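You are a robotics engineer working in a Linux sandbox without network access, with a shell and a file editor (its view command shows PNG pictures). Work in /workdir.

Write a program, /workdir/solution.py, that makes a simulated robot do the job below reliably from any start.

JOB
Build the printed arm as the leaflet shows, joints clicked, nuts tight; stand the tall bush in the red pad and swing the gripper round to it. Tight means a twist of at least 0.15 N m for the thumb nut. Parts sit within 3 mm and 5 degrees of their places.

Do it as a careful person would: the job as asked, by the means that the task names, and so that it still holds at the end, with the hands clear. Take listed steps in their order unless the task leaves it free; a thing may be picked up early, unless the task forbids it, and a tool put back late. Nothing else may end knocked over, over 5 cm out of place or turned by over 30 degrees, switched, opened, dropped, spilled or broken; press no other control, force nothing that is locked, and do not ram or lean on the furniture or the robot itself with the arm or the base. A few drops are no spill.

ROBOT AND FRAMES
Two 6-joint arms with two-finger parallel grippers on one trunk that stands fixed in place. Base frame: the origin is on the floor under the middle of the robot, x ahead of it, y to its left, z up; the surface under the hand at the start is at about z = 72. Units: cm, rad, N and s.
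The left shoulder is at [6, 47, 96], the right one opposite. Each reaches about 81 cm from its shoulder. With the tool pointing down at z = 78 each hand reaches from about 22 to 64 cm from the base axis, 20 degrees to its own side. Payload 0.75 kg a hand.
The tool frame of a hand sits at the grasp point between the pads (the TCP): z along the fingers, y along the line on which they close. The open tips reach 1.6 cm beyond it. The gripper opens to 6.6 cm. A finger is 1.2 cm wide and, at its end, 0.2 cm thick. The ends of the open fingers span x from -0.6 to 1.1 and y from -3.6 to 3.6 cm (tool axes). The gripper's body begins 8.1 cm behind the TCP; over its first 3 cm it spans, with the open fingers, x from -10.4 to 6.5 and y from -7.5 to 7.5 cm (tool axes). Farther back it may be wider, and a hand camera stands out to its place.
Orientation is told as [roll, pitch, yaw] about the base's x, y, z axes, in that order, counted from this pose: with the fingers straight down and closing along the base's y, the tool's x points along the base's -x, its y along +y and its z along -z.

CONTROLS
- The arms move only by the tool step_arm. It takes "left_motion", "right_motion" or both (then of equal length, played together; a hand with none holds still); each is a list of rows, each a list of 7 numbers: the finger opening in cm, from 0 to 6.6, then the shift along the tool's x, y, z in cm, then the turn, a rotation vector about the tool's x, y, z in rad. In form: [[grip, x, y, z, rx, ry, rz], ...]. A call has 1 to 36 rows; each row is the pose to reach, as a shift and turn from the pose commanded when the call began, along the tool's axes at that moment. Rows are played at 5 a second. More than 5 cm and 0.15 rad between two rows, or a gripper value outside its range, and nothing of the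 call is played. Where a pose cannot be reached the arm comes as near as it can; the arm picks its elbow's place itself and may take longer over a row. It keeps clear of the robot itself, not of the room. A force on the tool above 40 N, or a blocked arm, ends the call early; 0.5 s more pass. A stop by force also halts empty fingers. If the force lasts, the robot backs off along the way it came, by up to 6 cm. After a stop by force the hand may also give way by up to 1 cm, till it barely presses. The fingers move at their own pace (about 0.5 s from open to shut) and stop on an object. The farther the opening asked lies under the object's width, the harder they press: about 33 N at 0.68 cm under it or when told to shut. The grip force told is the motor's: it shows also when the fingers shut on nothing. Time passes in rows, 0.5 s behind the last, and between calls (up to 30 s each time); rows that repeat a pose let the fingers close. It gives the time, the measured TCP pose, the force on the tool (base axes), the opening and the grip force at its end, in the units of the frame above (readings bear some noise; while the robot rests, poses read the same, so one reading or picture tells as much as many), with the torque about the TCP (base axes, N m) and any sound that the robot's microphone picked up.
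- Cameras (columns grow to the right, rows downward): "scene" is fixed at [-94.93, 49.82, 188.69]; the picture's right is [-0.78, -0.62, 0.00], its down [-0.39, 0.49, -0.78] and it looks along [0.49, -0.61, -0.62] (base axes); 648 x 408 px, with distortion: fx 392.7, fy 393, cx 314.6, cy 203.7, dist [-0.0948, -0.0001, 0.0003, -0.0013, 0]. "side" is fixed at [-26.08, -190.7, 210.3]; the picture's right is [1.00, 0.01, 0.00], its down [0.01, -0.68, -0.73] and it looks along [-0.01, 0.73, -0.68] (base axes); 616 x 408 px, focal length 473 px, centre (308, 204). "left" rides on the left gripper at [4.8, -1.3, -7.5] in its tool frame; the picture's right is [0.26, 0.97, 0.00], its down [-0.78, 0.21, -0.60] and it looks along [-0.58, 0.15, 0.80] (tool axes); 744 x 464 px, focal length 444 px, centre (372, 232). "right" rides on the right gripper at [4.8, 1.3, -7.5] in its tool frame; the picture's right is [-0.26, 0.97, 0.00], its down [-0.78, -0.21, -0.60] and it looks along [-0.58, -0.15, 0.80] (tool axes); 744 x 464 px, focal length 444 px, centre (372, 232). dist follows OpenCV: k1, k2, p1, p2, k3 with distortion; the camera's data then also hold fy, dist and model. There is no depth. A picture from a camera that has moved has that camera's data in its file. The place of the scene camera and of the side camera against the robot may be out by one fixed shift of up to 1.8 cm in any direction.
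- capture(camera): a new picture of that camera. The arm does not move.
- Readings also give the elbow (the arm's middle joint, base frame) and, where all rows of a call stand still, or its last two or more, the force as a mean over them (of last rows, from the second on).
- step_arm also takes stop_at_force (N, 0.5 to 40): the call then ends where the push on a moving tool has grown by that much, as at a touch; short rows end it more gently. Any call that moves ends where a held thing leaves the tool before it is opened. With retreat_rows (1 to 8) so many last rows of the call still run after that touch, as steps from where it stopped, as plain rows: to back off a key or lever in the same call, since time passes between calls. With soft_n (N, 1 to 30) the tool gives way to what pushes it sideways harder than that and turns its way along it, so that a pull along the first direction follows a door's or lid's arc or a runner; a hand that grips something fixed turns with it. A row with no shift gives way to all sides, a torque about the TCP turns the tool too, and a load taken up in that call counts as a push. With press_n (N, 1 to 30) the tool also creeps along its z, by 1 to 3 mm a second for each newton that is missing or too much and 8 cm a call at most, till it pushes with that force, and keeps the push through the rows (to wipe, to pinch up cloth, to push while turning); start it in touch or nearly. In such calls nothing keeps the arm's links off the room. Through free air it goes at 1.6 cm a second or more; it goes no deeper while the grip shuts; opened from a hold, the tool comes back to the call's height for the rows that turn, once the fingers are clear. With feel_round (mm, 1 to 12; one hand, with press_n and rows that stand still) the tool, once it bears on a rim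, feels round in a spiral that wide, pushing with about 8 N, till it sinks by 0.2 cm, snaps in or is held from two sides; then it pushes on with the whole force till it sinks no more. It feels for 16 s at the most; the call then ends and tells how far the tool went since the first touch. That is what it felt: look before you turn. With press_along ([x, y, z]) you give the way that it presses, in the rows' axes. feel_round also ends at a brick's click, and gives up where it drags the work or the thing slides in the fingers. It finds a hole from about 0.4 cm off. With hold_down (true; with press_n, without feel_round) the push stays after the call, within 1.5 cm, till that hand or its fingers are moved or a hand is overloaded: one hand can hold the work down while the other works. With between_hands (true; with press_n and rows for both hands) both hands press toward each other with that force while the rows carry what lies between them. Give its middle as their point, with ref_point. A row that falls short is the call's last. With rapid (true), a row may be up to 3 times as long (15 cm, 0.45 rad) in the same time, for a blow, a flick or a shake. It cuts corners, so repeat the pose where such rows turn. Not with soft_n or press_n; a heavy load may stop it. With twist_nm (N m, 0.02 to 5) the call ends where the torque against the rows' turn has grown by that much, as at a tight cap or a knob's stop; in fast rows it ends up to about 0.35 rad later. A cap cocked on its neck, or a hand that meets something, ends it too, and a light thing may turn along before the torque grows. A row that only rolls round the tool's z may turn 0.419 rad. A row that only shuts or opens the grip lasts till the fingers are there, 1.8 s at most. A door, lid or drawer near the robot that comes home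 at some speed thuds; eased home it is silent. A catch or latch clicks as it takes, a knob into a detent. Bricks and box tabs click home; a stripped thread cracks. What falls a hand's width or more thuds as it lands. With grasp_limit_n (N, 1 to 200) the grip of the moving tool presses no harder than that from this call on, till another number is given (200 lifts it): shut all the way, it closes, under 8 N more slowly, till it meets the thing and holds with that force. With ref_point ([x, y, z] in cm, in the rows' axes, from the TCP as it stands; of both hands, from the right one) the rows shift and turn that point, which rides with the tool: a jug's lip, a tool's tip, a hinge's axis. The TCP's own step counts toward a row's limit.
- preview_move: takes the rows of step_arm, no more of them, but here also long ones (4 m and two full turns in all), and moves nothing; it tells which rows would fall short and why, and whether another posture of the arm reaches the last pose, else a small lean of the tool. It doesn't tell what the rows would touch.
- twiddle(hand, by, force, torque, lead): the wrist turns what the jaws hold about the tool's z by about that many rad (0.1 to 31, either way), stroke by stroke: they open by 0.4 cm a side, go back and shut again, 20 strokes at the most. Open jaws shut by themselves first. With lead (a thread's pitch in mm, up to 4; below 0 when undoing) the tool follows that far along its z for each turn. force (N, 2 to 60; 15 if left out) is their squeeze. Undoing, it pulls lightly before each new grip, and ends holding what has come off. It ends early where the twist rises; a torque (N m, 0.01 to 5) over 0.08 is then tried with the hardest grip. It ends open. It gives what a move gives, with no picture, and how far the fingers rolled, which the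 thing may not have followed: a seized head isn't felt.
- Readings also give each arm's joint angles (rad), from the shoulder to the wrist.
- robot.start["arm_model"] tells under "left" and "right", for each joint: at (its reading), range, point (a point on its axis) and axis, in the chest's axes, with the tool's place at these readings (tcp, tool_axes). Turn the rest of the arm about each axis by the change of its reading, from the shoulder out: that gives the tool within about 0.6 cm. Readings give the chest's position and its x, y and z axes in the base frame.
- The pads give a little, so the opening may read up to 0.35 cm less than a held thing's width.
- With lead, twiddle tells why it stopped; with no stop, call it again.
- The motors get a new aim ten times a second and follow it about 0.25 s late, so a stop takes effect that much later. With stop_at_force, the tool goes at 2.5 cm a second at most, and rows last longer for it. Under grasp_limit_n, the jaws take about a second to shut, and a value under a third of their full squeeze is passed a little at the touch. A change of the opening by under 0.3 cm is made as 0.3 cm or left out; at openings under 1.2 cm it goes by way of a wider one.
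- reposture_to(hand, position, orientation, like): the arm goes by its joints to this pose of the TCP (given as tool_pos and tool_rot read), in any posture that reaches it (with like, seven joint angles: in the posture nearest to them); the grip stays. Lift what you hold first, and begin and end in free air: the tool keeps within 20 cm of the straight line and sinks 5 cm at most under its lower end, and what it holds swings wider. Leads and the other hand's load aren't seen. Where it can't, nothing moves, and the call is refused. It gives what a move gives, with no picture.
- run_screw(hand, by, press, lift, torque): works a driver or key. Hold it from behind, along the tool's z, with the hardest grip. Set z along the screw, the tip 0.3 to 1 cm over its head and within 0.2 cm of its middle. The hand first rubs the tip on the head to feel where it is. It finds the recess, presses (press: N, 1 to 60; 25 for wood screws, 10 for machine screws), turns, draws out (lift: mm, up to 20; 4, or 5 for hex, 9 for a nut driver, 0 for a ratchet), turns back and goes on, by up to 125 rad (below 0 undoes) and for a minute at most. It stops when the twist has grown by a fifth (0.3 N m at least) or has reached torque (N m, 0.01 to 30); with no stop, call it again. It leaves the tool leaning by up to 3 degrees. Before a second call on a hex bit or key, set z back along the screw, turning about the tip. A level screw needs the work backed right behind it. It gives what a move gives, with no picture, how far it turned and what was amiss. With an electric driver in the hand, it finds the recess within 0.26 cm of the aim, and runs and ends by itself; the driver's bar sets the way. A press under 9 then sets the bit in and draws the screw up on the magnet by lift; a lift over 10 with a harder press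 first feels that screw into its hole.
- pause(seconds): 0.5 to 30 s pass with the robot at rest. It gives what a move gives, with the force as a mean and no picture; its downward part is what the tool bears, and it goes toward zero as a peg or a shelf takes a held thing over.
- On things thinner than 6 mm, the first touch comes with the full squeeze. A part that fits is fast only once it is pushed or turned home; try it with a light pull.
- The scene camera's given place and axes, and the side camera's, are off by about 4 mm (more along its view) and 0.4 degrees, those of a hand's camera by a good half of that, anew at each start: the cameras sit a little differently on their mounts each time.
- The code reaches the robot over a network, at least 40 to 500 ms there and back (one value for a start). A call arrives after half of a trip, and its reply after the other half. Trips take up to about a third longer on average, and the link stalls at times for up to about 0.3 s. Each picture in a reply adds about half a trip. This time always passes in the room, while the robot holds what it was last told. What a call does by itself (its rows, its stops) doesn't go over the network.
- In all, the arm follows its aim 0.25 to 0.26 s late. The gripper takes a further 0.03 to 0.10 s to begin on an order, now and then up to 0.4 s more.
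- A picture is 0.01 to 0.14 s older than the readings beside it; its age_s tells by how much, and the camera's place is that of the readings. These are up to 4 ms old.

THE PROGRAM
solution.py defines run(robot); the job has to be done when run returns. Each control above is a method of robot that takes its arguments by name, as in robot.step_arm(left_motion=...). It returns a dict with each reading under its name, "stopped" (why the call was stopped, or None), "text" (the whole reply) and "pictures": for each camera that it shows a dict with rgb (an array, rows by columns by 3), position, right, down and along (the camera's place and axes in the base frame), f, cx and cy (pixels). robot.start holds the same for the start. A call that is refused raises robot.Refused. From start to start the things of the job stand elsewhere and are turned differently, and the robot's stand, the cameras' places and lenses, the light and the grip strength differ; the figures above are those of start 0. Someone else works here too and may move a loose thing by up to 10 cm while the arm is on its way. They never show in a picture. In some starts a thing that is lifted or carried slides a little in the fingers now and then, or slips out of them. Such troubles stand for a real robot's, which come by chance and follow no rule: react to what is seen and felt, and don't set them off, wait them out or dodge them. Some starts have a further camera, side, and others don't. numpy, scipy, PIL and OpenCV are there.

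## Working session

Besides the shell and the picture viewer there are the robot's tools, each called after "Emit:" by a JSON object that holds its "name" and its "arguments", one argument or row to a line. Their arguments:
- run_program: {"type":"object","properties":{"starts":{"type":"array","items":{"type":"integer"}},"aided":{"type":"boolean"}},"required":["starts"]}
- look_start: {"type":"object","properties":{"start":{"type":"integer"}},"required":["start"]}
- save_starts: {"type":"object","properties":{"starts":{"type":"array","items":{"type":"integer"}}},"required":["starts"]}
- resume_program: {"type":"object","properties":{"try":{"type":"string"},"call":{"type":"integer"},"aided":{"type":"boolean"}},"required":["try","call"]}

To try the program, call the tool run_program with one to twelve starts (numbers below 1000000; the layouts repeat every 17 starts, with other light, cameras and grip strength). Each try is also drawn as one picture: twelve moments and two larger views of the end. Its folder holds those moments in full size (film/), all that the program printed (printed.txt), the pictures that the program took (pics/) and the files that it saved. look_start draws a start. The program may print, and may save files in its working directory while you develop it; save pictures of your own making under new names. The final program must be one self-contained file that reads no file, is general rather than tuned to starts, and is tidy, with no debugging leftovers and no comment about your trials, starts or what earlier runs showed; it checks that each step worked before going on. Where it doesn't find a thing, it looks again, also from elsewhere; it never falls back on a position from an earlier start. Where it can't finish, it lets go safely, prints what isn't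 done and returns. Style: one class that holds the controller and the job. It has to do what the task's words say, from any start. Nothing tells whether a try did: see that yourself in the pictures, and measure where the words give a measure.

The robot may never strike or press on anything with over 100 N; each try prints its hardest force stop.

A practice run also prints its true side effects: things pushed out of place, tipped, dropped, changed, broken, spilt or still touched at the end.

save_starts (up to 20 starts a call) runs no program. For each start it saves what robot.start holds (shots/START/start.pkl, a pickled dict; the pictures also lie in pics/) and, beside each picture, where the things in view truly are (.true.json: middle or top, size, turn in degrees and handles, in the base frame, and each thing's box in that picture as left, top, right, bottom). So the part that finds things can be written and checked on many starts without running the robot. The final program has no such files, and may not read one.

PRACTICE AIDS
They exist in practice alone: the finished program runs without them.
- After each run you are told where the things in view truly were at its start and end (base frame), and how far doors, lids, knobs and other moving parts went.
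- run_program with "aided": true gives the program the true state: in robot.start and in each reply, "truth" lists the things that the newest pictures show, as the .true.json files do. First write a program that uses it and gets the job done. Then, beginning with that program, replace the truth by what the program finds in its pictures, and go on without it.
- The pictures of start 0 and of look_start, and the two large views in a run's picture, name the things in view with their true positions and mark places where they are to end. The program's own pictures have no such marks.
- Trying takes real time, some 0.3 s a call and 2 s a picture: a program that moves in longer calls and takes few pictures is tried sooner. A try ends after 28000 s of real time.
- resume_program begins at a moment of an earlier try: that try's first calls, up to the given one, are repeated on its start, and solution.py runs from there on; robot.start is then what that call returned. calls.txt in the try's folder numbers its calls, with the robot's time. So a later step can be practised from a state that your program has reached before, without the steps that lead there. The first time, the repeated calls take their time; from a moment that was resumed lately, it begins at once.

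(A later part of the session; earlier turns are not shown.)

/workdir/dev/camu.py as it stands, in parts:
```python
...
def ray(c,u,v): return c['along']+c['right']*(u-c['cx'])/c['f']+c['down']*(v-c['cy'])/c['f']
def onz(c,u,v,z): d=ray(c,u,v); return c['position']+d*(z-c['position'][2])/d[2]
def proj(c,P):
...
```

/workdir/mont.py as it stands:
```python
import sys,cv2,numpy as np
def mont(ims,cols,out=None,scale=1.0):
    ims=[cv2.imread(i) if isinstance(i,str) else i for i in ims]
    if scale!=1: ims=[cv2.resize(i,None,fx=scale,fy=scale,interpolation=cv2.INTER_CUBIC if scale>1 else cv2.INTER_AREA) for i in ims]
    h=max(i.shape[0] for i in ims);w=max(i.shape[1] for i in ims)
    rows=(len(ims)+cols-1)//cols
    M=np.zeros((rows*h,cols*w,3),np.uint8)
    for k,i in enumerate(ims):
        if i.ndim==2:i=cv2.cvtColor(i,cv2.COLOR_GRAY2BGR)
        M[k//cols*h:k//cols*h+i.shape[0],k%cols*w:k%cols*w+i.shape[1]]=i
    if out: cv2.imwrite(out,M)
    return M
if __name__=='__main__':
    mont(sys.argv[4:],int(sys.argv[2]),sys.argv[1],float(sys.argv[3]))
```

View /workdir/v/a.png

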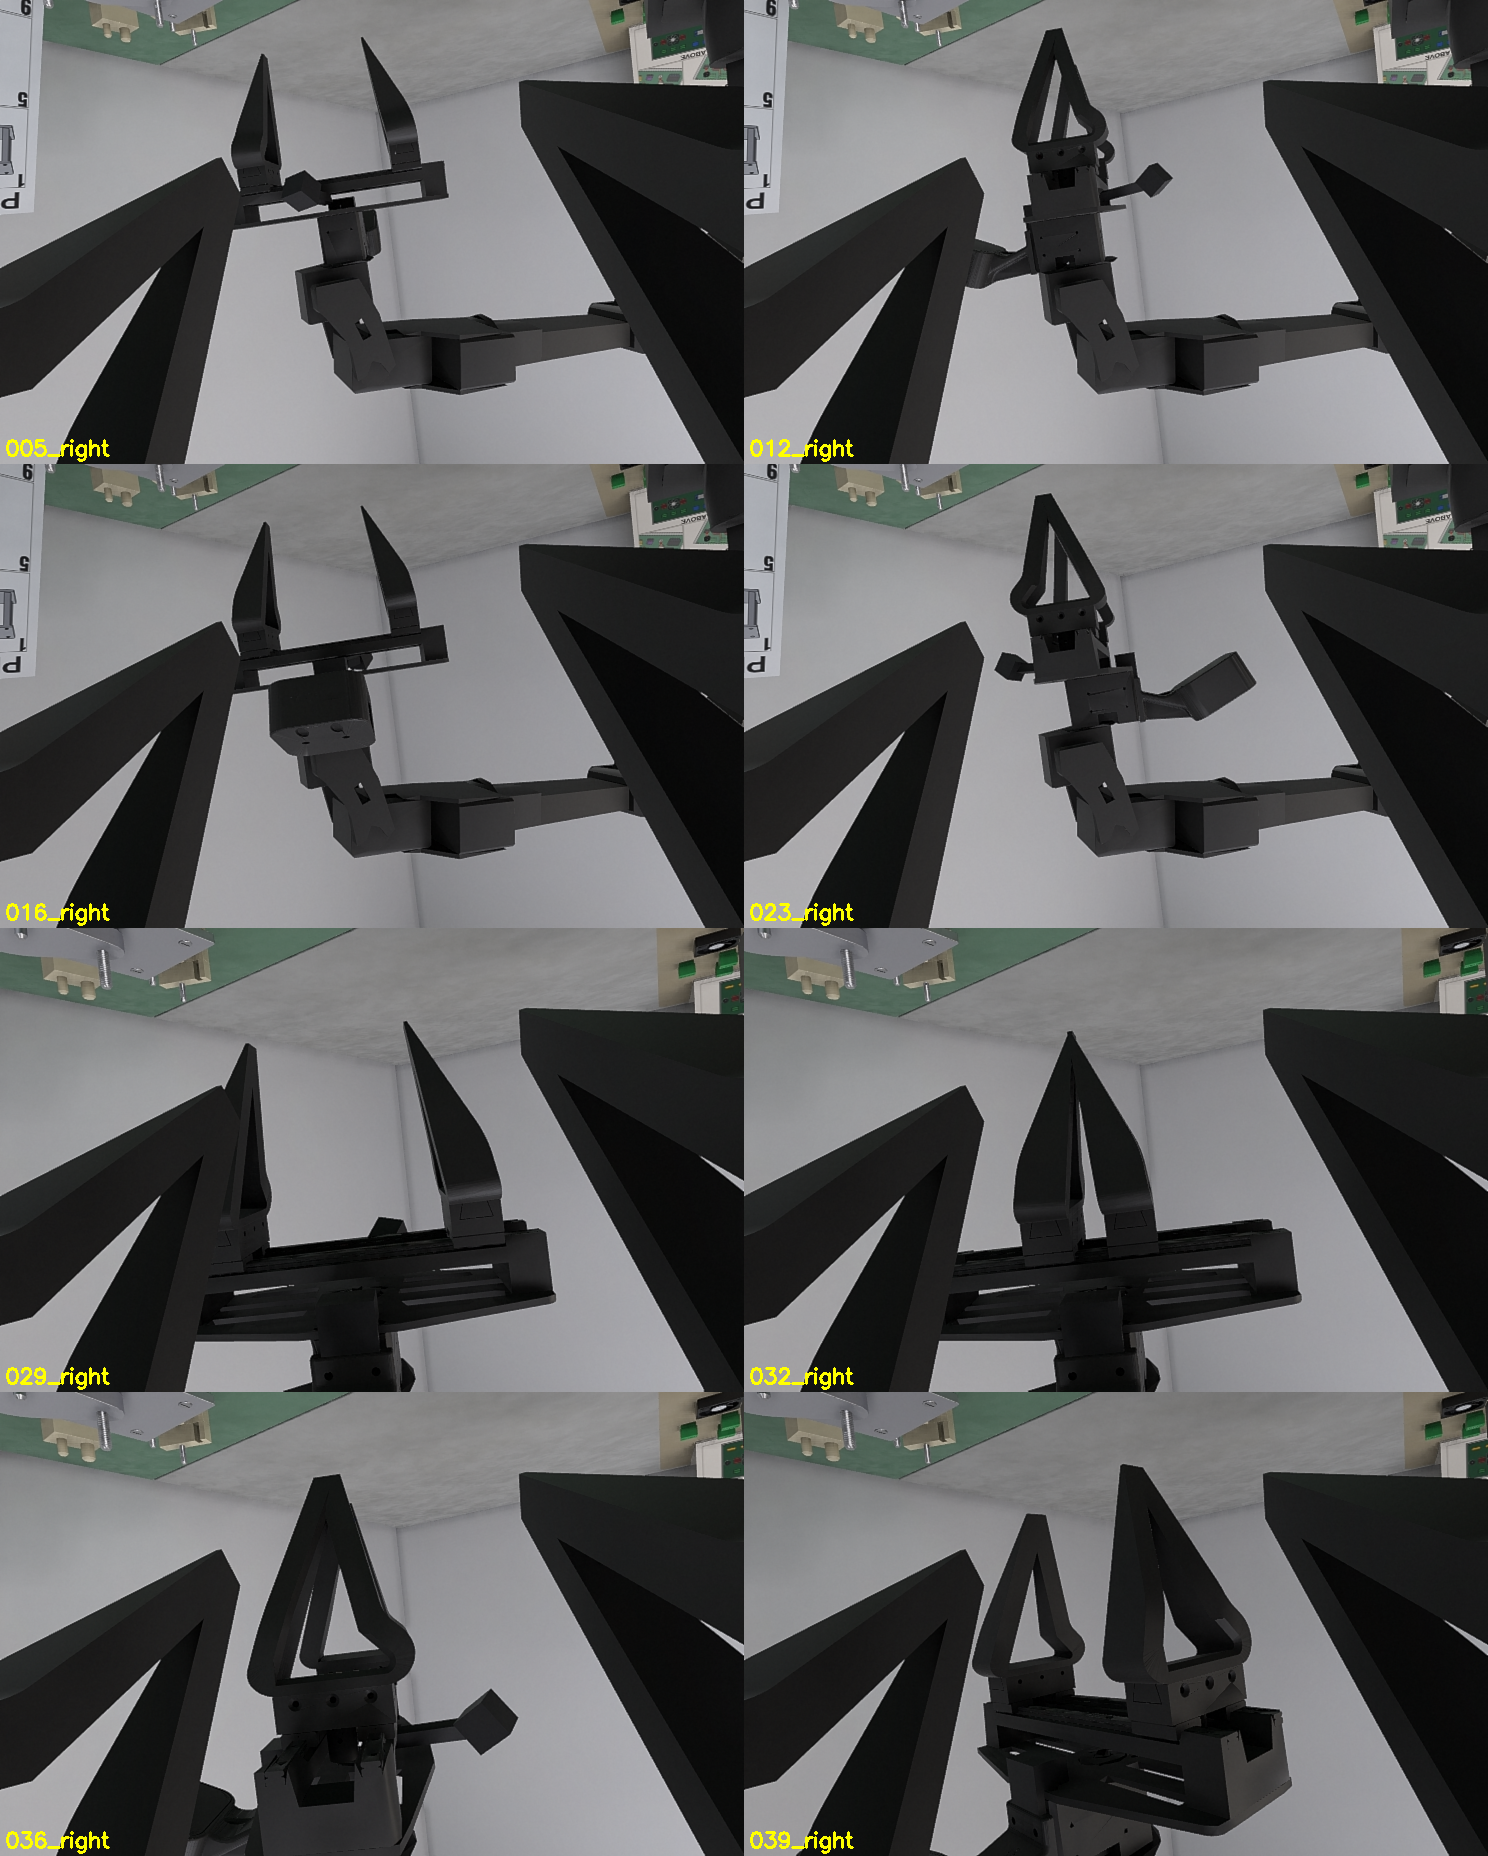

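View /workdir/v/b.png

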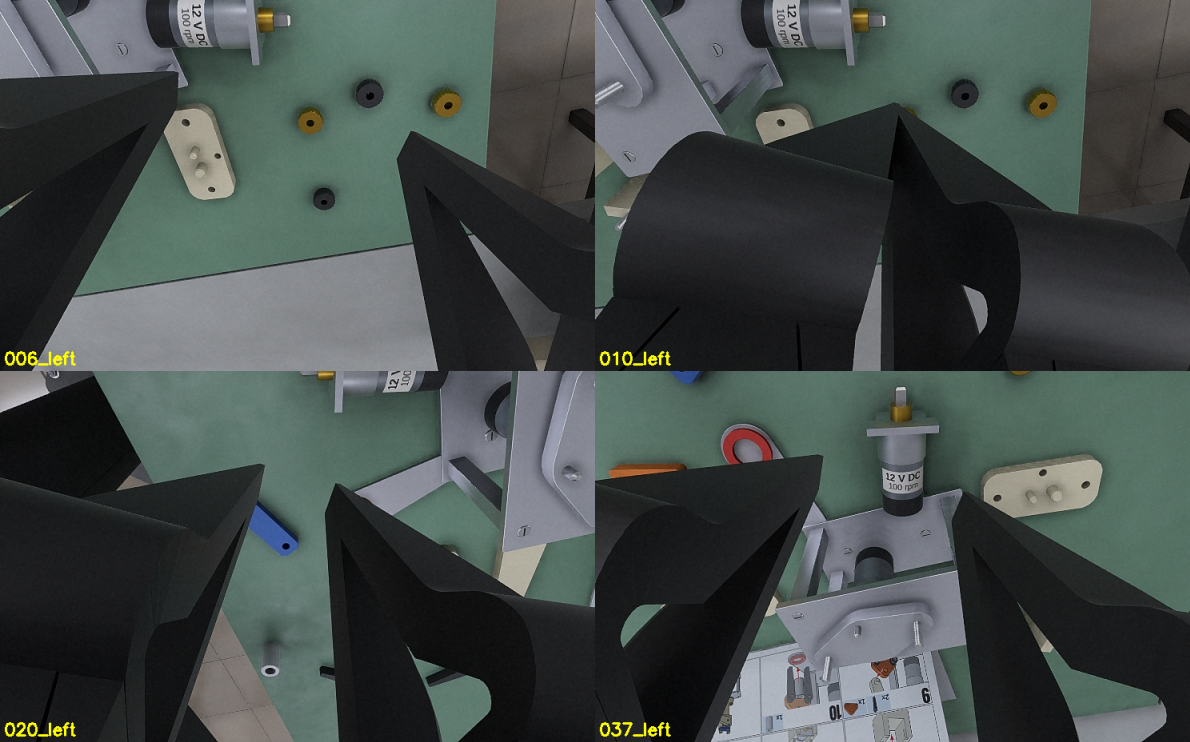

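```bash
cd /workdir; cat > dev/geo.py <<'E'
import cv2
import numpy as np
from scipy.spatial import ConvexHull
from scipy.spatial.transform import Rotation

X, Y, Z = np.eye(3)


# ---------------------------------------------------------------- rigid motions

def turn(vector):
    """The 4x4 pose that turns by a rotation vector."""
    pose = np.eye(4)
    pose[:3, :3] = cv2.Rodrigues(np.asarray(vector, float))[0]
    return pose


def shift(x=0.0, y=0.0, z=0.0):
    pose = np.eye(4)
    pose[:3, 3] = x, y, z
    return pose


def inverse(pose):
    result = np.eye(4)
    result[:3, :3] = pose[:3, :3].T
    result[:3, 3] = -pose[:3, :3].T @ pose[:3, 3]
    return result


def carry(pose, points):
    return np.asarray(points, float) @ pose[:3, :3].T + pose[:3, 3]


def pose_of(step):
    """The pose for six numbers: a shift and a rotation vector."""
    return shift(*step[:3]) @ turn(step[3:6])


def step_of(pose):
    return np.r_[pose[:3, 3], Rotation.from_matrix(pose[:3, :3]).as_rotvec()]


def heading(pose):
    return np.arctan2(pose[1, 0], pose[0, 0])


def wrap(angle):
    return (angle + np.pi) % (2 * np.pi) - np.pi


def unit(vectors):
    return vectors / (np.linalg.norm(vectors, axis=-1, keepdims=True) + 1e-12)


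norm = np.linalg.norm


# ---------------------------------------------------------------- shapes

def rounded(*circles):
    """The outline round circles (x, y, radius) that are given anticlockwise."""
    circles = np.array(circles, float)
    gap = np.roll(circles, -1, 0) - circles
    normal = np.arctan2(gap[:, 1], gap[:, 0]) - np.arccos(-gap[:, 2] / np.hypot(gap[:, 0], gap[:, 1]))
    points = []
    for (x, y, radius), start, end in zip(circles, np.roll(normal, 1), normal):
        span = (end - start) % (2 * np.pi)
        angles = start + np.linspace(0, span, int(span / 0.27) + 2 if radius else 1)
        points += [(x + radius * np.cos(a), y + radius * np.sin(a)) for a in angles]
    return np.array(points)


def box(x0, x1, y0, y1, radius=0.0):
    r = radius
    return rounded((x1 - r, y0 + r, r), (x1 - r, y1 - r, r), (x0 + r, y1 - r, r), (x0 + r, y0 + r, r))


def disc(x, y, radius, flat=None):
    """A circle; with flat, a D that is cut off so far above the middle."""
    if flat is None:
        angles = np.arange(20) * np.pi / 10
    else:
        cut = np.arccos(flat / radius)
        angles = np.pi / 2 + np.linspace(cut, 2 * np.pi - cut, 16)
    return np.c_[x + radius * np.cos(angles), y + radius * np.sin(angles)]


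class Shape:
    """A rigid body made of convex prisms, with points spread along its edges."""

    SPACING = 0.17

    def __init__(self, prisms=(), holes=(), hulls=()):
        """prisms: (outline, bottom, top[, pose]); holes: (outline, level, side[, pose]); hulls: corners."""
        self.planes, self.corners, rows = [], [], [np.zeros((0, 13))]
        for outline, bottom, top, *pose in prisms:
            pose = pose[0] if pose else np.eye(4)
            sides = self.side_normals(outline)
            ring = np.c_[outline, np.zeros(len(outline))]
            normals = np.r_[sides, [Z, -Z]] @ pose[:3, :3].T
            anchors = carry(pose, np.r_[ring, [top * Z, bottom * Z]])
            self.planes.append(np.c_[normals, -np.sum(normals * anchors, 1)])
            self.corners.append(carry(pose, np.r_[ring + bottom * Z, ring + top * Z]))
            edges = [self.rim(outline, top, Z), self.rim(outline, bottom, -Z)]
            count = int((top - bottom) / self.SPACING + 0.93) + 1
            levels = bottom + (np.arange(count) + 0.5) / count * (top - bottom)
            for corner, before, after in zip(ring, np.roll(sides, 1, 0), sides):
                rest = np.r_[Z, before, after, before @ after > 0.9]
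                edges.append(np.c_[corner + levels[:, None] * Z, np.tile(rest, (count, 1))])
            rows.append(self.moved(np.concatenate(edges), pose))
        for corners in hulls:
            self.planes.append(np.unique(ConvexHull(corners).equations.round(5), axis=0))
            self.corners.append(np.array(corners, float))
        rows = np.concatenate(rows)
        rims = [rows[self.real_edges(rows)]]
        for outline, level, side, *pose in holes:
            rim = self.rim(outline, level, side * Z)
            rim[:, 9:12] = side * Z
            rims.append(self.moved(rim, pose[0] if pose else np.eye(4)))
        self.edges = np.concatenate(rims)

    @staticmethod
    def side_normals(outline):
        along = unit(np.roll(outline, -1, 0) - outline)
        return np.c_[along[:, 1], -along[:, 0], np.zeros(len(along))]

    def rim(self, outline, level, face):
        """Rows of point, tangent, the two faces' normals and whether the edge is smooth."""
        rows = []
        for start, end, side in zip(outline, np.roll(outline, -1, 0), self.side_normals(outline)):
            count = int(norm(end - start) / self.SPACING + 0.013) or 1
            points = start + (np.arange(count)[:, None] + 0.5) / count * (end - start)
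            rest = np.r_[level, unit(end - start), 0, face, side, 0]
            rows.append(np.c_[points, np.tile(rest, (count, 1))])
        return np.concatenate(rows)

    @staticmethod
    def moved(rows, pose):
        axes = (rows[:, 3:12].reshape(-1, 3) @ pose[:3, :3].T).reshape(-1, 9)
        return np.c_[carry(pose, rows[:, :3]), axes, rows[:, 12]]

    def distance(self, points):
        """A lower bound of each point's distance from the body; below zero inside it."""
        return np.min([np.max(points @ p[:, :3].T + p[:, 3], 1) for p in self.planes], 0)

    def real_edges(self, rows):
        """False for the seams between prisms and for edges that are buried."""
        point, first, second = rows[:, :3], 0.03 * rows[:, 6:9], 0.03 * rows[:, 9:12]
        square = np.abs(np.sum(first * second, 1)) < 2e-4
        a = self.distance(point + first - second * square[:, None]) < -1e-3
        b = self.distance(point - first * square[:, None] + second) < -1e-3
        c = self.distance(point + first + second) < -1e-3
        return ~(a | b) | (c & (a != b))

    def hides(self, points, eye, margin=0.0):
        """Whether the body stands between the eye and each of the points."""
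        hidden = np.zeros(len(points), bool)
        near = 0.06 / norm(eye - points, axis=1)
        for planes in self.planes:
            height = points @ planes[:, :3].T + planes[:, 3] - margin
            rise = (planes[:, :3] @ eye + planes[:, 3] - margin) - height
            crossing = -height / np.where(np.abs(rise) < 1e-9, 1e-9, rise)
            enter = np.max(np.where(rise < 0, crossing, -np.inf), 1)
            leave = np.min(np.where(rise >= 0, crossing, np.inf), 1)
            hidden |= np.maximum(enter, near) < np.minimum(leave, 1)
        return hidden

    def seen_edges(self, eye):
        """The indices of the edge points that show from a point in the body's frame."""
        edges = self.edges
        sight = eye - edges[:, :3]
        first, second = np.sum(sight * edges[:, 6:9], 1) > 0, np.sum(sight * edges[:, 9:12], 1) > 0
        chosen = np.flatnonzero(np.where(edges[:, 12] > 0, first != second, first | second))
        lifted = edges[chosen, :3] + 0.008 * (edges[chosen, 6:9] + edges[chosen, 9:12])
        return chosen[~self.hides(lifted, eye)]


# ---------------------------------------------------------------- pictures

class View:
    """One picture of a hand camera. Poses in it count from the camera: right, down, along."""

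    def __init__(self, picture):
        self.rgb = np.asarray(picture["rgb"])
        self.focus = picture["f"]
        self.centre = np.array([picture["cx"], picture["cy"]]) - 0.5
        self.size = np.array(self.rgb.shape[1::-1])
        self.smooth = cv2.GaussianBlur(self.rgb.astype(np.float32), (0, 0), 0.9)
        self.slope = [cv2.Scharr(self.smooth, cv2.CV_32F, *d, scale=1 / 32) for d in ((1, 0), (0, 1))]
        self.grain = max(0.6, float(np.median(np.sqrt(np.sum(self.slope[0] ** 2 + self.slope[1] ** 2, 2)))))
        self.covers = []

    def pixels(self, points):
        return self.centre + self.focus * points[..., :2] / np.maximum(points[..., 2:], 0.1)

    def rays(self, pixels):
        flat = (np.asarray(pixels, float) - self.centre) / self.focus
        return np.concatenate([flat, np.ones_like(flat[..., :1])], -1)

    def within(self, points, border=3):
        pixels = self.pixels(points)
        return np.all((pixels > border) & (pixels < self.size - 1 - border), -1) & (points[..., 2] > 1)

    @staticmethod
    def read(image, pixels):
        places = np.ascontiguousarray(pixels, np.float32)
        return cv2.remap(image, places, None, cv2.INTER_LINEAR, borderMode=cv2.BORDER_REPLICATE)

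    def clear(self, points, covers=()):
        """Whether points lie in the picture with no finger and no other body before them."""
        shown = self.within(points)
        for shape, pose, margin in [*self.covers, *covers]:
            back = inverse(pose)
            shown[shown] = ~shape.hides(carry(back, points[shown]), back[:3, 3], margin)
        return shown

    def edges_of(self, shape, pose, covers=()):
        """The indices of a body's edge points that should show, and their normals in the picture."""
        chosen = shape.seen_edges(inverse(pose)[:3, 3])
        chosen = chosen[self.clear(carry(pose, shape.edges[chosen, :3]), covers)]
        points = carry(pose, shape.edges[chosen, :3])
        along = self.pixels(points + 0.01 * shape.edges[chosen, 3:6] @ pose[:3, :3].T) - self.pixels(points)
        long_enough = norm(along, axis=1) * points[:, 2] / self.focus > 0.003
        return chosen[long_enough], unit(along[long_enough, ::-1] * [-1, 1])

    def crossings(self, pixels, normals, reach):
        """Along each normal: where edges of the picture cross it, and how clear each is (0 to 1)."""
        offsets = np.arange(-reach - 1, reach + 2.0)
        places = pixels[:, None] + offsets[:, None] * normals[:, None]
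        gx, gy = (self.read(slope, places) for slope in self.slope)
        nx, ny = normals[:, None, :1], normals[:, None, 1:]
        across, along = norm(gx * nx + gy * ny, axis=2), norm(gx * ny - gy * nx, axis=2)
        before, here, after = across[:, :-2], across[:, 1:-1], across[:, 2:]
        peak = (here >= before) & (here > after)
        strength = np.maximum(here - 1.5 * along[:, 1:-1] - 1.2 * self.grain, 0) * peak
        fine = np.where(peak, 0.5 * (before - after) / np.minimum(before - 2 * here + after, -1e-6), 0)
        return offsets[1:-1] + fine, strength / (strength + 3 * self.grain + 2)

    def match(self, pixels, normals, blur):
        """For each edge point, how far off along its normal the picture's edge is, and a weight."""
        offsets, clearness = self.crossings(pixels, normals, int(2.5 * blur) + 1)
        likely = clearness * np.exp(-0.5 * (offsets / blur) ** 2)
        best = np.argmax(likely, 1)[:, None]
        return np.take_along_axis(offsets, best, 1)[:, 0], np.take_along_axis(likely, best, 1)[:, 0]
E
cat > dev/models0.py <<'E'
from geo import *
class P(dict):
    __getattr__=dict.__getitem__
FRONT=turn(X*np.pi/2)   # local z -> -y
DIM=P(
 foot=P(a=4.8,b=2.2,r=1.2,t=1.2,s=3.6,hr=0.32,py=-1.5,pr=0.27,bx=-0.85,br=0.5,sx=0.95,sr=0.35,h=2.35),
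 clamp=P(a=3.4,b=1.1,r=0.5,t=1.0,s=2.5,hr=0.32),
 column=P(a=1.9,b=1.2,t=8.1,bx=-0.85,br=0.5,sx=0.95,sr=0.35,h=9.15),
 bracket=P(a=3.1,i=1.9,y0=-2.6,y1=2.6,f=1.4,t=5.2,s=2.5,sy=0.8,sr=0.25,h=7.15,g0=-1.75,g1=-1.2,gx=2.6,gz=3.2),
 upper=P(r0=1.8,r1=1.4,l=10.,t=1.2,hr=0.46,hf=0.3,pr=0.45,pf=0.3,h=3.2,ang=-0.21),
 fore=P(r0=1.6,r1=1.3,l=12.,t=1.2,hr=0.46,hf=0.3,pr=0.45,pf=0.3,h=2.3,ang=-1.38),
 body=P(r0=1.3,r1=0.3,a=2.6,y0=-1.6,y1=-2.6,t=1.2,hr=0.46,hf=0.3,px=2.0,py=-2.0,pr=0.35,pf=0.22,h=2.3),
 finger=P(r0=0.8,a=0.3,l=6.3,t=1.2,hr=0.36,hf=0.22,r1=0.1),
 cap=P(r=1.2,t=1.35),bush=P(r=1.05,t=3.6,hr=0.6),nut=P(r=1.1,t=1.4,hr=0.27),
 motor=P(a=2.5,z0=0.,z1=1.85,b=1.5,zb=-1.85,t=0.4,gr=1.65,gl=2.5,mr=1.4,ml=6.8,br=0.7,bl=1.4,sr=0.42,sf=0.28,sl=2.6),
 stand=P(x0=-9.,x1=6.,b=3.8,z1=-1.0,z0=-1.5,bz=-11.9,px0=-8.,px1=5.,py=2.8,pw=0.45,rx=6.6,ry=-11.5,ro=1.9,ri=1.15,rz=-11.5,tr=2.1,tz=-11.9,sr=0.4),
 hub=P(s=3.6,r0=1.0,r1=2.2,t=0.8,sr=0.25,h=2.3,py=-1.5,pr=0.25,ph=0.8),
)
def foot(d): return Shape([(box(-d.a,d.a,-d.b,d.b,d.r),0,d.t),(disc(d.bx,0,d.br),d.t,d.h),(disc(d.sx,0,d.sr),d.t,d.h)],[(disc(d.s,0,d.hr),d.t,1),(disc(-d.s,0,d.hr),d.t,1),(disc(0,d.py,d.pr),d.t,1)])
def clamp(d): return Shape([(box(-d.a,d.a,-d.b,d.b,d.r),0,d.t)],[(disc(s*d.s,0,d.hr),z,k) for s in(1,-1) for z,k in((d.t,1),(0,-1))])
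def column(d): return Shape([(box(-d.a,d.a,-d.b,d.b),0,d.t),(disc(d.bx,0,d.br),d.t,d.h),(disc(d.sx,0,d.sr),d.t,d.h)])
def bracket(d):
    p=[(box(-d.i,d.i,d.y0,d.y1),0,d.f)]
    for s in(1,-1):
        B=lambda a,b,y0,y1:box(*sorted((s*a,s*b)),y0,y1)
        p+=[(B(d.i,d.a,d.y0,d.g0),0,d.t),(B(d.i,d.a,d.g1,d.y1),0,d.t),(B(d.gx,d.a,d.g0,d.g1),0,d.t),(B(d.i,d.gx,d.g0,d.g1),0,d.gz),(disc(s*d.s,d.sy,d.sr),d.t,d.h)]
    return Shape(p)
def link(d):
    x,y=d.l*np.cos(d.ang),d.l*np.sin(d.ang)
    return Shape([(rounded((0,0,d.r0),(x,y,d.r1)),0,d.t),(disc(x,y,d.pr,d.pf),d.t,d.h)],[(disc(0,0,d.hr,d.hf),d.t,1)])
upper=fore=link
def body(d): return Shape([(rounded((0,0,d.r0),(-d.a,d.y0,d.r1),(-d.a,d.y1,d.r1),(d.a,d.y1,d.r1),(d.a,d.y0,d.r1)),0,d.t)]+[(disc(s*d.px,d.py,d.pr,d.pf),d.t,d.h) for s in(1,-1)],[(disc(0,0,d.hr,d.hf),d.t,1)])
def finger(d): return Shape([(rounded((0,0,d.r0),(-d.a,-d.l,d.r1),(d.a,-d.l,d.r1)),0,d.t)],[(disc(0,0,d.hr,d.hf),d.t,1)])
def cap(d): return Shape([(disc(0,0,d.r),0,d.t)])
def bush(d): return Shape([(disc(0,0,d.r),0,d.t)],[(disc(0,0,d.hr),d.t,1)])
nut=bush
def motor(d):
    F=FRONT
    return Shape([(box(-d.a,d.a,d.z0,d.z1),0,d.t,F),(box(-d.b,d.b,d.zb,d.z0),0,d.t,F),(disc(0,0,d.gr),-d.gl,0,F),(disc(0,0,d.mr),-d.ml,-d.gl,F),(disc(0,0,d.br),d.t,d.bl,F),(disc(0,0,d.sr,d.sf),d.bl,d.sl,F)])
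def stand(d):
    p=[(box(d.x0,d.x1,-d.b,d.b),d.z0,d.z1),(box(d.x0,d.x1,-d.b,d.b),-12.2,d.bz),(disc(d.rx,d.ry,d.ro),d.tz,d.rz)]
    return Shape(p,[(disc(d.rx,d.ry,d.ri),d.rz,1)]+[(disc(x,y,d.sr),d.z1+0.05,1) for x in(d.px0,d.px1) for y in(d.py,-d.py)])
def hub(d): return Shape([(rounded((d.s,0,d.r0),(0,0,d.r1),(-d.s,0,d.r0),(0,-1e-4,d.r1)),-d.t,0),(disc(d.s,0,d.sr),0,d.h),(disc(-d.s,0,d.sr),0,d.h),(disc(0,d.py,d.pr),0,d.ph)])
def make(n,d=None): return globals()[n](d or DIM[n])
E
cat > dev/du.py <<'E'
import json,sys,pickle
sys.path.insert(0,'/workdir')
from geo import *
from mont import mont
def load(p):
    c=json.load(open(p+'.json')); c['rgb']=cv2.imread(p+'.png')[:,:,::-1].copy()
    v=View(c); T=np.eye(4); T[:3,:3]=Rotation.from_matrix(np.array([c['right'],c['down'],c['along']]).T).as_matrix(); T[:3,3]=c['position']; v.cam=T; v.name=p.split('/')[-1]
    return v
def draw(v,items,S=2,crop=None,pad=25):
    im=cv2.resize(v.rgb[:,:,::-1].copy(),None,fx=S,fy=S,interpolation=cv2.INTER_CUBIC); allp=[]
    for sh,T in items:
        i,n=v.edges_of(sh,T,[(s,t,0) for s,t in items if s is not sh]); px=v.pixels(carry(T,sh.edges[i,:3])); allp.append(px)
        if not len(px): continue
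        o,w=v.match(px,n,1.0)
        for p,ww in zip(px,w): cv2.circle(im,tuple(np.round(((p+.5)*S-.5)*16).astype(int)),12,(255,0,255) if ww>.25 else (0,255,255),-1,cv2.LINE_AA,4)
    if crop:
        a=np.concatenate(allp)
        if len(a):
            lo=np.maximum(a.min(0)-pad,0).astype(int)*S;hi=(a.max(0)+pad).astype(int)*S; im=im[lo[1]:hi[1],lo[0]:hi[0]].copy()
    cv2.putText(im,v.name,(3,12),0,0.45,(0,255,255),1)
    return im
def tile(ims,out,W=1800):
    rows=[];cur=[];w=0
    for i in ims:
        if w+i.shape[1]>W and cur: rows.append(cur);cur=[];w=0
        cur.append(i);w+=i.shape[1]
    rows.append(cur); H=sum(max(i.shape[0] for i in r) for r in rows); W=max(sum(i.shape[1] for i in r) for r in rows)
    M=np.zeros((H,W,3),np.uint8);y=0
    for r in rows:
        x=0
        for i in r: M[y:y+i.shape[0],x:x+i.shape[1]]=i;x+=i.shape[1]
        y+=max(i.shape[0] for i in r)
    cv2.imwrite(out,M)
E
cd dev; cat > t1.py <<'E'
from du import *; from models0 import *
from scipy.optimize import least_squares
# bundle adjustment of hand-picked stand points
P5='../runs/005_start0/pics/'
obs={'005_right':dict(FR=(197,-999),BR=(158,133),BL=(446,197),tipR=(247,186),tipL=(443,196),pin=(364,135),sFR=(252,20),sBR=(201,126)),
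'007_right':dict(BR=(923-744,66),BL=(1117-744,234),FL=(1244-744,201),tipR=(1049-744,165),tipL=(1176-744,235),pin=(1160-744,160),sFR=(1137-744,15),sBR=(979-744,81),sBL=(1124-744,221),sFL=(1221-744,196)),
'010_right':dict(FR=(148,562-464),FL=(600,513-464),tipR=(260,704-464),tipL=(449,658-464),pin=(332,631-464),sFR=(200,578-464),sFL=(551,540-464),sBL=(508,624-464)),
'012_right':dict(FL=(1276-744,645-464),BL=(1249-744,708-464),tipR=(1045-744,776-464),tipL=(1175-744,744-464),pin=(1091-744,731-464),sFR=(1002-744,698-464),sFL=(1246-744,660-464),sBL=(1230-744,703-464),bFR=(972-744,531-464),bFL=(1224-744,489-464)),
'015_right':dict(FR=(305,1198-928),BR=(339,1279-928),tipR=(370,1301-928),tipL=(515,1262-928),pin=(426,1245-928),sFR=(335,1209-928),sBL=(563,1242-928),bFR=(315,1079-928),pad=(260,961-928)),
'020_right':dict(pad=(1135-744,1105-928),bFR=(1059-744,1234-928),bBR=(992-744,1308-928))}
del obs['005_right']['FR']
V={k:load(P5+k) for k in obs}
names=sorted({n for o in obs.values() for n in o})
def res(x):
    r=[]
    for i,(k,o) in enumerate(obs.items()):
        T=inverse(V[k].cam@pose_of(x[6*i:6*i+6])); r+=list(x[6*i:6*i+3]/1.0)+list(x[6*i+3:6*i+6]/0.07)
        for n,uv in o.items():
            j=6*len(obs)+3*names.index(n); r+=list(V[k].pixels(carry(T,x[j:j+3]))-uv)
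    return np.array(r)
x=np.r_[np.zeros(6*len(obs)),np.tile([52,0,80.],len(names))]
s=least_squares(res,x,loss='soft_l1');x=s.x;print(s.cost)
for i,k in enumerate(obs): print(k,x[6*i:6*i+3].round(2),np.degrees(x[6*i+3:6*i+6]).round(1))
pt={n:x[6*len(obs)+3*j:][:3] for j,n in enumerate(names)}
ex=unit(pt['FR']-pt['FL']);ez=unit(np.cross(ex,pt['BL']+pt['BR']-pt['FL']-pt['FR']));R=np.array([ex,np.cross(ez,ex),ez]);o=(pt['tipR']+pt['tipL'])/2
for n in names: print(n,pt[n].round(2),(R@(pt[n]-o)).round(2))
E
python3 t1.py
```

```text
7.084160544381457
005_right [-0.19 -0.26 -0.  ] [-1.1  0.8 -0.3]
007_right [ 0.11 -0.03 -0.32] [ 0.6 -1.  -1. ]
010_right [ 0.02 -0.22 -0.07] [-0.1  0.3 -0.6]
012_right [ 0.16  0.14 -0.05] [ 0.8  0.6 -0.6]
015_right [0.19 0.33 0.13] [0.6 0.2 0.2]
020_right [0.09 0.05 0.03] [-0.2  0.6 -0.2]
BL [55.95  8.18 82.13] [-8.55  3.77 -3.33]
BR [56.25 -6.23 82.09] [ 5.86  3.88 -3.36]
FL [48.69  8.28 82.22] [-8.74 -3.49 -3.35]
FR [48.89 -6.43 82.21] [ 5.97 -3.49 -3.35]
bBR [52.51 -7.42 74.1 ] [  7.01   0.24 -11.4 ]
bFL [36.64  3.9  85.62] [ -4.52 -15.65  -0.12]
bFR [48.18 -6.43 72.26] [  5.97  -4.05 -13.31]
pad [40.46 -7.59 72.56] [  7.02 -11.78 -13.12]
pin [50.65 -0.86 84.42] [ 0.42 -1.69 -1.12]
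sBL [55.    6.92 82.08] [-7.31  2.8  -3.39]
sBR [55.13 -4.97 82.16] [ 4.59  2.78 -3.3 ]
sFL [49.68  7.01 82.25] [-7.46 -2.52 -3.31]
sFR [49.62 -5.03 82.45] [ 4.58 -2.74 -3.09]
tipL [51.43  3.09 85.47] [-3.52 -0.87 -0.06]
tipR [53.26 -3.93 85.55] [3.52 0.87 0.06]
```

```bash
cd /workdir; P=runs/006_start1/pics; python3 - <<'E'
import cv2,numpy as np
from mont import mont
ims=[]
for f in ['006_left','037_left','020_left','010_left']:
    i=cv2.imread(f'runs/006_start1/pics/{f}.png'); i=(255*(i/255.)**0.45).astype(np.uint8)
    for x in range(0,744,50): cv2.line(i,(x,0),(x,6),(0,0,255),1); cv2.putText(i,str(x),(x,16),0,0.33,(0,0,255))
    for y in range(0,464,50): cv2.line(i,(0,y),(6,y),(0,0,255),1); cv2.putText(i,str(y),(8,y),0,0.33,(0,0,255))
    ims.append(i)
mont(ims,2,'v/a.png')
E
```

```text
(no output)
```

View /workdir/v/a.png

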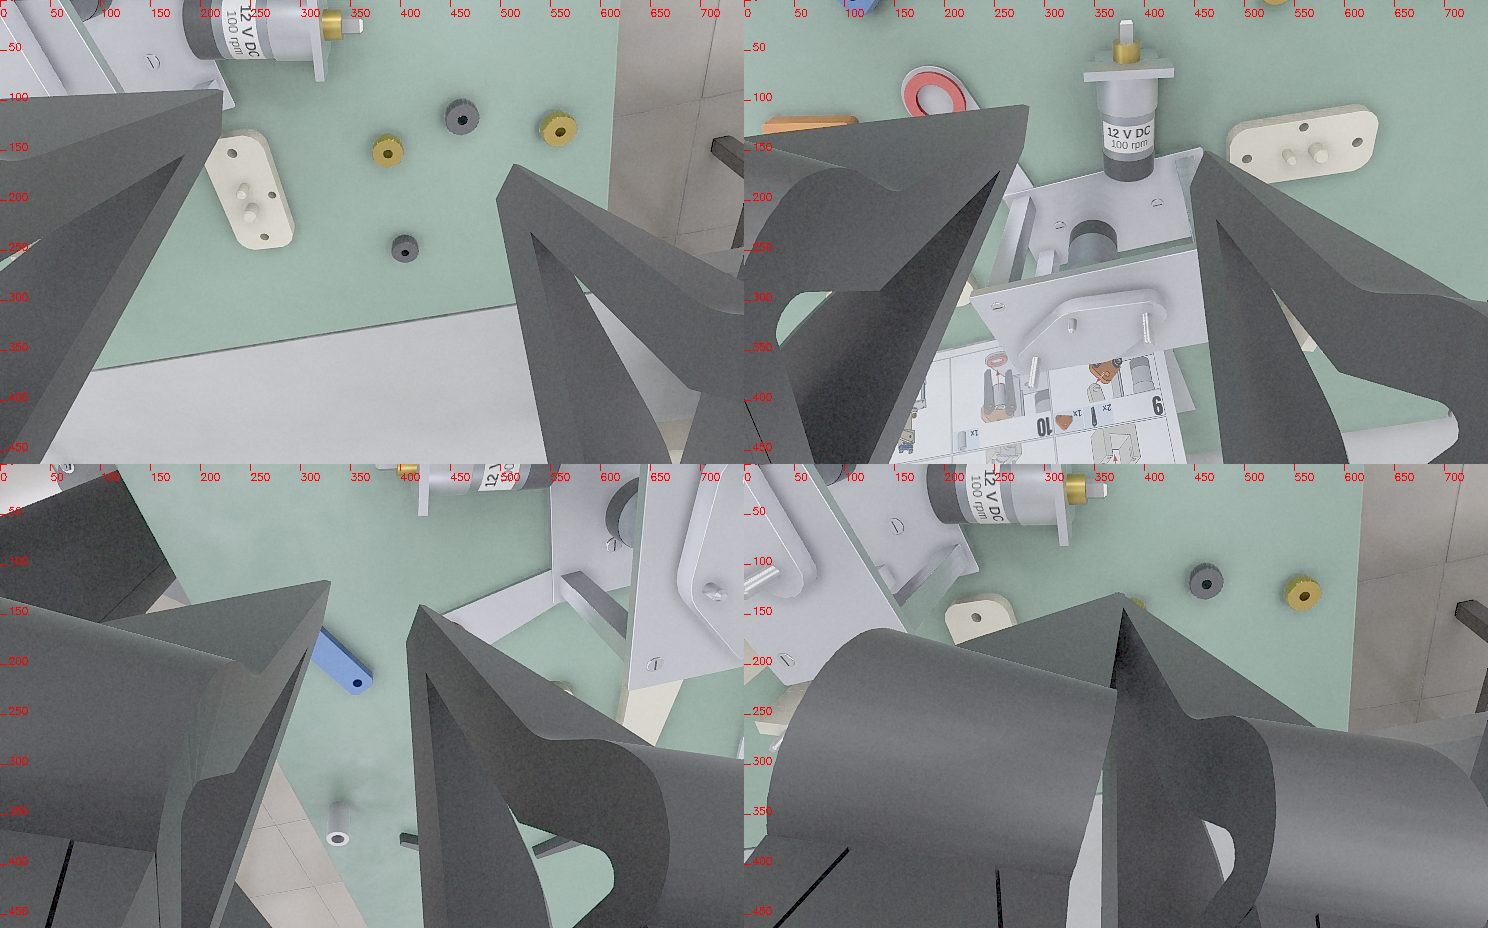

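```bash
cd /workdir/dev; cat > t2.py <<'E'
from du import *
from scipy.optimize import least_squares
v=load('../runs/006_start1/pics/006_left')
def mount(side):  # side +1 right
    R=Rotation.from_matrix(np.array([[-0.2555*side,0.9668,0],[-0.7759,-0.2053*side,-0.5965],[-0.5767,-0.1524*side,0.8026]]).T).as_matrix()
    T=shift(4.75,1.28*side,-7.46);T[:3,:3]=R;return T
pts={'top':[(-1,6.6,222,91),(-1,4,285,106),(-1,2.02,331,117),(1,6.6,514,164),(1,4,459,151),(1,2.02,420,141),(1,0,376,129)],
'bot':[(-1,6.6,221,132),(-1,4,279,146),(-1,2.02,322,156),(1,6.6,497,199),(1,4,446,187),(1,2.02,407,178)],
'apex':[(-1,6.6,185,154),(-1,4,256,170),(-1,2.02,309,180),(1,6.6,531,232),(1,4,473,219),(1,2.02,426,209)],
'bump':[(-1,4,153,190),(-1,2.02,262,211),(1,2.02,540,275),(1,0,448,255),(1,4,660,297)],
'b1':[(-1,0,372,226),(-1,2.02,235,197),(1,0,480,252),(1,2.02,590,276)]}
lines={'far':[(-1,6.6,35,464),(-1,4,142,464),(-1,2.02,226,464),(1,6.6,553,464),(1,4,482,464),(1,2.02,425,464),(1,0,357,464),(-1,6.6,93,370),(1,6.6,519,302),(-1,2.02,255,370),(1,4,464,342)],
'out':[(-1,6.6,0,98),(-1,4,0,137),(-1,2.02,100,159),(-1,0,213,181),(1,6.6,744,278),(1,4,700,283),(1,2.02,655,283),(1,0,574,263),(-1,6.6,210,90),(-1,4,275,105),(-1,2.02,322,116),(1,6.6,610,210),(1,4,540,194),(1,2.02,552,216)]}
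def res(x):
    T=inverse(mount(-1)@pose_of(x[:6])); r=list(x[:3]/.15)+list(x[3:6]/.004); k=6
    for n,o in pts.items():
        p=x[k:k+3];k+=3
        for s,g,u,w in o: r+=list(v.pixels(carry(T,[p[0],s*(p[1]+g/2),p[2]]))-[u,w])
    for n,o in lines.items():
        p=x[k:k+4];k+=4
        for s,g,u,w in o:
            a=v.pixels(carry(T,[p[0],s*(p[1]+g/2),1.5]));b=v.pixels(carry(T,[p[2],s*(p[3]+g/2),-3.5]));d=unit(b-a);r.append(d[0]*(w-a[1])-d[1]*(u-a[0]))
    r+=[(x[6]+x[9])/.02]
    return np.array(r)
x=np.r_[np.zeros(6),.6,0,1.6,-.6,0,1.6,0,0,0,2,.3,-4,3,.3,-5,-.6,0,-2,.3,.6,.2,2,1.5]
s=least_squares(res,x,loss='soft_l1');x=s.x;print(s.cost,x[:6].round(3));print(x[6:21].reshape(-1,3).round(2),x[21:].reshape(-1,4).round(2));print(res(x).round(1))
E
python3 t2.py
```

```text
89.63813207662437 [ 0.239  0.38   0.143  0.    -0.018 -0.002]
[[ 0.5   0.02  1.68]
 [-0.5   0.03  1.71]
 [-0.05  0.16 -0.22]
 [ 2.01  0.37 -4.32]
 [ 2.37  0.48 -4.67]] [[-0.19 -0.2  -1.84  0.34]
 [ 0.55  0.24  1.72  2.03]]
[  1.6   2.5   1.    0.1  -4.5  -0.6   2.1   0.8   0.2   0.8  -0.7   1.
   0.3  -0.7   2.5  -0.7  -0.   -0.9   0.5   0.3   0.4   1.5   0.    1.
  -0.4   0.9   0.   -1.1   0.8  -0.8   0.5  -1.   -0.   -0.1   0.   -0.1
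  -0.9   1.7   1.    0.1  -0.6  -0.3  -0.6  -0.9  -4.4   0.6   1.8   4.
   6.5  -0.    0.5  -0.8 -23.3  -2.9  -1.3   1.1   9.8   3.    1.4  -1.
   0.2  -1.6  -2.5   1.3  -4.2   0.2  -1.9  -4.4  -0.9  -4.8  -0.2   0.1
   0.3  -0.2  -0.6   2.   -0.3  -1.4   0.5   0.7  -0.1  -0.2   0.    0.1
  -0.5   1.6  -2.2   0.1]
```

```bash
cd /workdir/dev; cat > ba.py <<'E'
from du import *
def mount(side):  # side +1 right
    R=Rotation.from_matrix(np.array([[-0.2555*side,0.9668,0],[-0.7759,-0.2053*side,-0.5965],[-0.5767,-0.1524*side,0.8026]]).T).as_matrix()
    T=shift(4.75,1.28*side,-7.46);T[:3,:3]=R;return T
class BA:
    def __init__(s): s.x={};s.x0={};s.sig={};s.obs=[];s.cache={}
    def par(s,n,x,sig,x0=None): s.x[n]=np.array(x,float);s.x0[n]=np.array(x if x0 is None else x0,float);s.sig[n]=np.ones(len(s.x[n]))*sig
    def add(s,view,mk,dn,posef,pn,group=None): s.obs.append((view,mk,dn,posef,pn,group))
    def shape(s,mk,dn,x=None):
        x=s.x[dn] if x is None else x; k=(mk,x.tobytes())
        if k not in s.cache: s.cache[k]=mk(x)
        return s.cache[k]
    def items(s,view): return [(s.shape(mk,dn),pf(*[s.x[p] for p in pn])) for v,mk,dn,pf,pn,g in s.obs if v is view]
    def step(s,blur,frozen=(),extra=None):
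        s.cache={}
        names=[n for n in s.x if n not in frozen];off={};N=0
        for n in names: off[n]=N;N+=len(s.x[n])
        H=np.zeros((N,N));b=np.zeros(N);s.score={}
        for n in names:
            i=np.arange(len(s.x[n]))+off[n];H[i,i]+=1/s.sig[n]**2;b[i]+=(s.x0[n]-s.x[n])/s.sig[n]**2
        its={}
        for v,mk,dn,pf,pn,g in s.obs:
            if id(v) not in its: its[id(v)]=s.items(v)
            sh=s.shape(mk,dn);T=pf(*[s.x[p] for p in pn])
            if not v.within(carry(T,sh.edges[::5,:3])).any(): continue
            i,nr=v.edges_of(sh,T,[(a,t,0.03) for a,t in its[id(v)] if a is not sh or not np.allclose(t,T)])
            if len(i)<8: continue
            px=v.pixels(carry(T,sh.edges[i,:3]));o,w=v.match(px,nr,blur);s.score[(v.name,dn)]=(len(i),w.mean(),np.sqrt((w*o*o).sum()/(w.sum()+1e-9)))
            J=[];idx=[]
            for a,p in enumerate(pn):
                if p in frozen: continue
                for k in range(len(s.x[p])):
                    xs=[s.x[q].copy() for q in pn];xs[a][k]+=1e-4
                    J.append(np.sum((v.pixels(carry(pf(*xs),sh.edges[i,:3]))-px)*nr,1)/1e-4);idx.append(off[p]+k)
            if dn not in frozen:
                for k in range(len(s.x[dn])):
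                    x=s.x[dn].copy();x[k]+=1e-5;s2=s.shape(mk,dn,x)
                    if s2.edges.shape!=sh.edges.shape: continue
                    j=np.sum((v.pixels(carry(T,s2.edges[i,:3]))-px)*nr,1)/1e-5
                    if np.abs(j).max()>3000: continue
                    J.append(j);idx.append(off[dn]+k)
            if not J: continue
            J=np.array(J).T;idx=np.array(idx);w=w/max(blur,1)**2
            H[np.ix_(idx,idx)]+=J.T@(J*w[:,None]);b[idx]+=J.T@(w*o)
        if extra: extra(H,b,off)
        d=np.linalg.solve(H,b)
        for n in names: s.x[n]+=d[off[n]:off[n]+len(s.x[n])]
        s.H=H;s.off=off
        return np.mean([a[1] for a in s.score.values()])
def lines(segs,n=25):
    sh=Shape.__new__(Shape);rows=[]
    for a,b,n in segs:
        a,b=np.array(a,float),np.array(b,float);p=a+(np.arange(n)[:,None]+.5)/n*(b-a);rows.append(np.c_[p,np.tile(np.r_[unit(b-a),X,-X,0],(n,1))])
    sh.edges=np.concatenate(rows);sh.planes=[];sh.corners=[];return sh
E
cat > t3.py <<'E'
from ba import *
import glob
def fing(s):
    def mk(d):
        xt,yt,zt,xf,yf,xo,yo,y2=d
        return lines([((xt,s*yt,zt),(-xt,s*yt,zt),8),((-xt,s*yt,zt),(xf,s*yf,-3.),30),((xt,s*y2,zt),(xo,s*yo,-3.),30)])
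    return mk
F={1:fing(1),-1:fing(-1)}
ba=BA();ba.par('d',[.5,0,1.65,-1.7,.3,1.6,1.85,.2],[.3,.1,.1,.5,.5,.5,.5,.2]);V=[]
def addv(p,key,side,g,x0=np.zeros(6)):
    v=load(p);v.name=key+'_%.1f'%g;V.append(v)
    if key not in ba.x:
        ba.par(key,x0,[.2]*3+[.01]*3,np.zeros(6))
        # coarse shift search
        best=(-1,)
        for dx in np.arange(-.8,.81,.1):
            for dy in np.arange(-.8,.81,.1):
                sc=0
                for s in(1,-1):
                    sh=F[s](ba.x['d']);T=inverse(mount(side)@shift(dx,dy))@shift(0,s*g/2);i,n=v.edges_of(sh,T);sc+=v.match(v.pixels(carry(T,sh.edges[i,:3])),n,4)[1].mean()
                best=max(best,(sc,dx,dy))
        ba.x[key][:2]=best[1:]
    for s in(1,-1): ba.add(v,F[s],'d',lambda m,s=s:inverse(mount(side)@pose_of(m))@shift(0,s*g/2),[key])
for st in range(17):
    addv(f'../shots/{st}/pics/000_left',f'L{st}',-1,6.6);addv(f'../shots/{st}/pics/000_right',f'R{st}',1,6.6)
for f,g in(('006',6.6),('037',4.),('020',2.02),('013',6.58)): addv(f'../runs/006_start1/pics/{f}_left','L1',-1,g)
for bl in(8,8,6,5,4,3,3,2,2,1.5,1,1,1): print(ba.step(bl),ba.x['d'].round(3))
M=np.array([ba.x[k] for k in ba.x if k!='d']);print(M.mean(0).round(3),M.std(0).round(3));print(ba.x['L1'].round(3),ba.x['L0'].round(3),ba.x['R0'].round(3))
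print({k[0]:round(float(a[1]),2) for k,a in ba.score.items()})
tile([draw(v,ba.items(v),1) for v in [V[0],V[7],V[-3],V[-2]]],'../v/a.png',1500)
E
python3 t3.py
```

```text
0.7762920092213733 [ 0.486  0.07   1.867 -1.98   0.46   1.628  2.138  0.479]
0.8515854489060781 [ 0.475  0.07   1.845 -2.027  0.479  1.614  2.169  0.525]
0.8542611711271529 [ 0.475  0.059  1.809 -2.03   0.469  1.586  2.177  0.483]
0.8585103712519389 [ 0.475  0.05   1.781 -2.03   0.461  1.569  2.173  0.456]
0.8597295042116256 [ 0.476  0.039  1.75  -2.033  0.452  1.551  2.169  0.418]
0.8593895509002275 [ 0.48   0.028  1.716 -2.039  0.444  1.534  2.156  0.367]
0.8607876080991945 [ 0.481  0.028  1.714 -2.04   0.444  1.533  2.154  0.363]
0.8566227507182751 [ 0.483  0.015  1.677 -2.052  0.438  1.511  2.157  0.321]
0.8583480910193184 [ 0.484  0.013  1.671 -2.054  0.438  1.508  2.156  0.318]
0.8565315433520455 [ 0.484  0.006  1.652 -2.065  0.437  1.496  2.161  0.297]
0.8532382625744774 [ 4.850e-01 -1.000e-03  1.630e+00 -2.080e+00  4.400e-01  1.482e+00
  2.169e+00  2.770e-01]
0.855524588522265 [ 4.850e-01 -1.000e-03  1.630e+00 -2.080e+00  4.400e-01  1.482e+00
  2.167e+00  2.740e-01]
0.8556327136067083 [ 4.850e-01 -1.000e-03  1.630e+00 -2.080e+00  4.390e-01  1.482e+00
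  2.167e+00  2.740e-01]
[-0.02   0.209  0.157 -0.006 -0.    -0.   ] [0.141 0.129 0.33  0.003 0.003 0.002]
[ 0.076  0.364  0.14  -0.003 -0.001 -0.001] [-0.069  0.256  0.481 -0.01  -0.003 -0.001] [ 0.032  0.475 -0.016 -0.012  0.004  0.001]
{'L0_6.6': 0.74, 'R0_6.6': 0.9, 'L1_6.6': 0.87, 'R1_6.6': 0.86, 'L2_6.6': 0.9, 'R2_6.6': 0.88, 'L3_6.6': 0.87, 'R3_6.6': 0.9, 'L4_6.6': 0.83, 'R4_6.6': 0.88, 'L5_6.6': 0.89, 'R5_6.6': 0.86, 'L6_6.6': 0.86, 'R6_6.6': 0.85, 'L7_6.6': 0.88, 'R7_6.6': 0.79, 'L8_6.6': 0.85, 'R8_6.6': 0.86, 'L9_6.6': 0.9, 'R9_6.6': 0.81, 'L10_6.6': 0.85, 'R10_6.6': 0.87, 'L11_6.6': 0.77, 'R11_6.6': 0.9, 'L12_6.6': 0.73, 'R12_6.6': 0.92, 'L13_6.6': 0.9, 'R13_6.6': 0.89, 'L14_6.6': 0.91, 'R14_6.6': 0.86, 'L15_6.6': 0.9, 'R15_6.6': 0.88, 'L16_6.6': 0.87, 'R16_6.6': 0.77, 'L1_4.0': 0.8, 'L1_2.0': 0.78}
```

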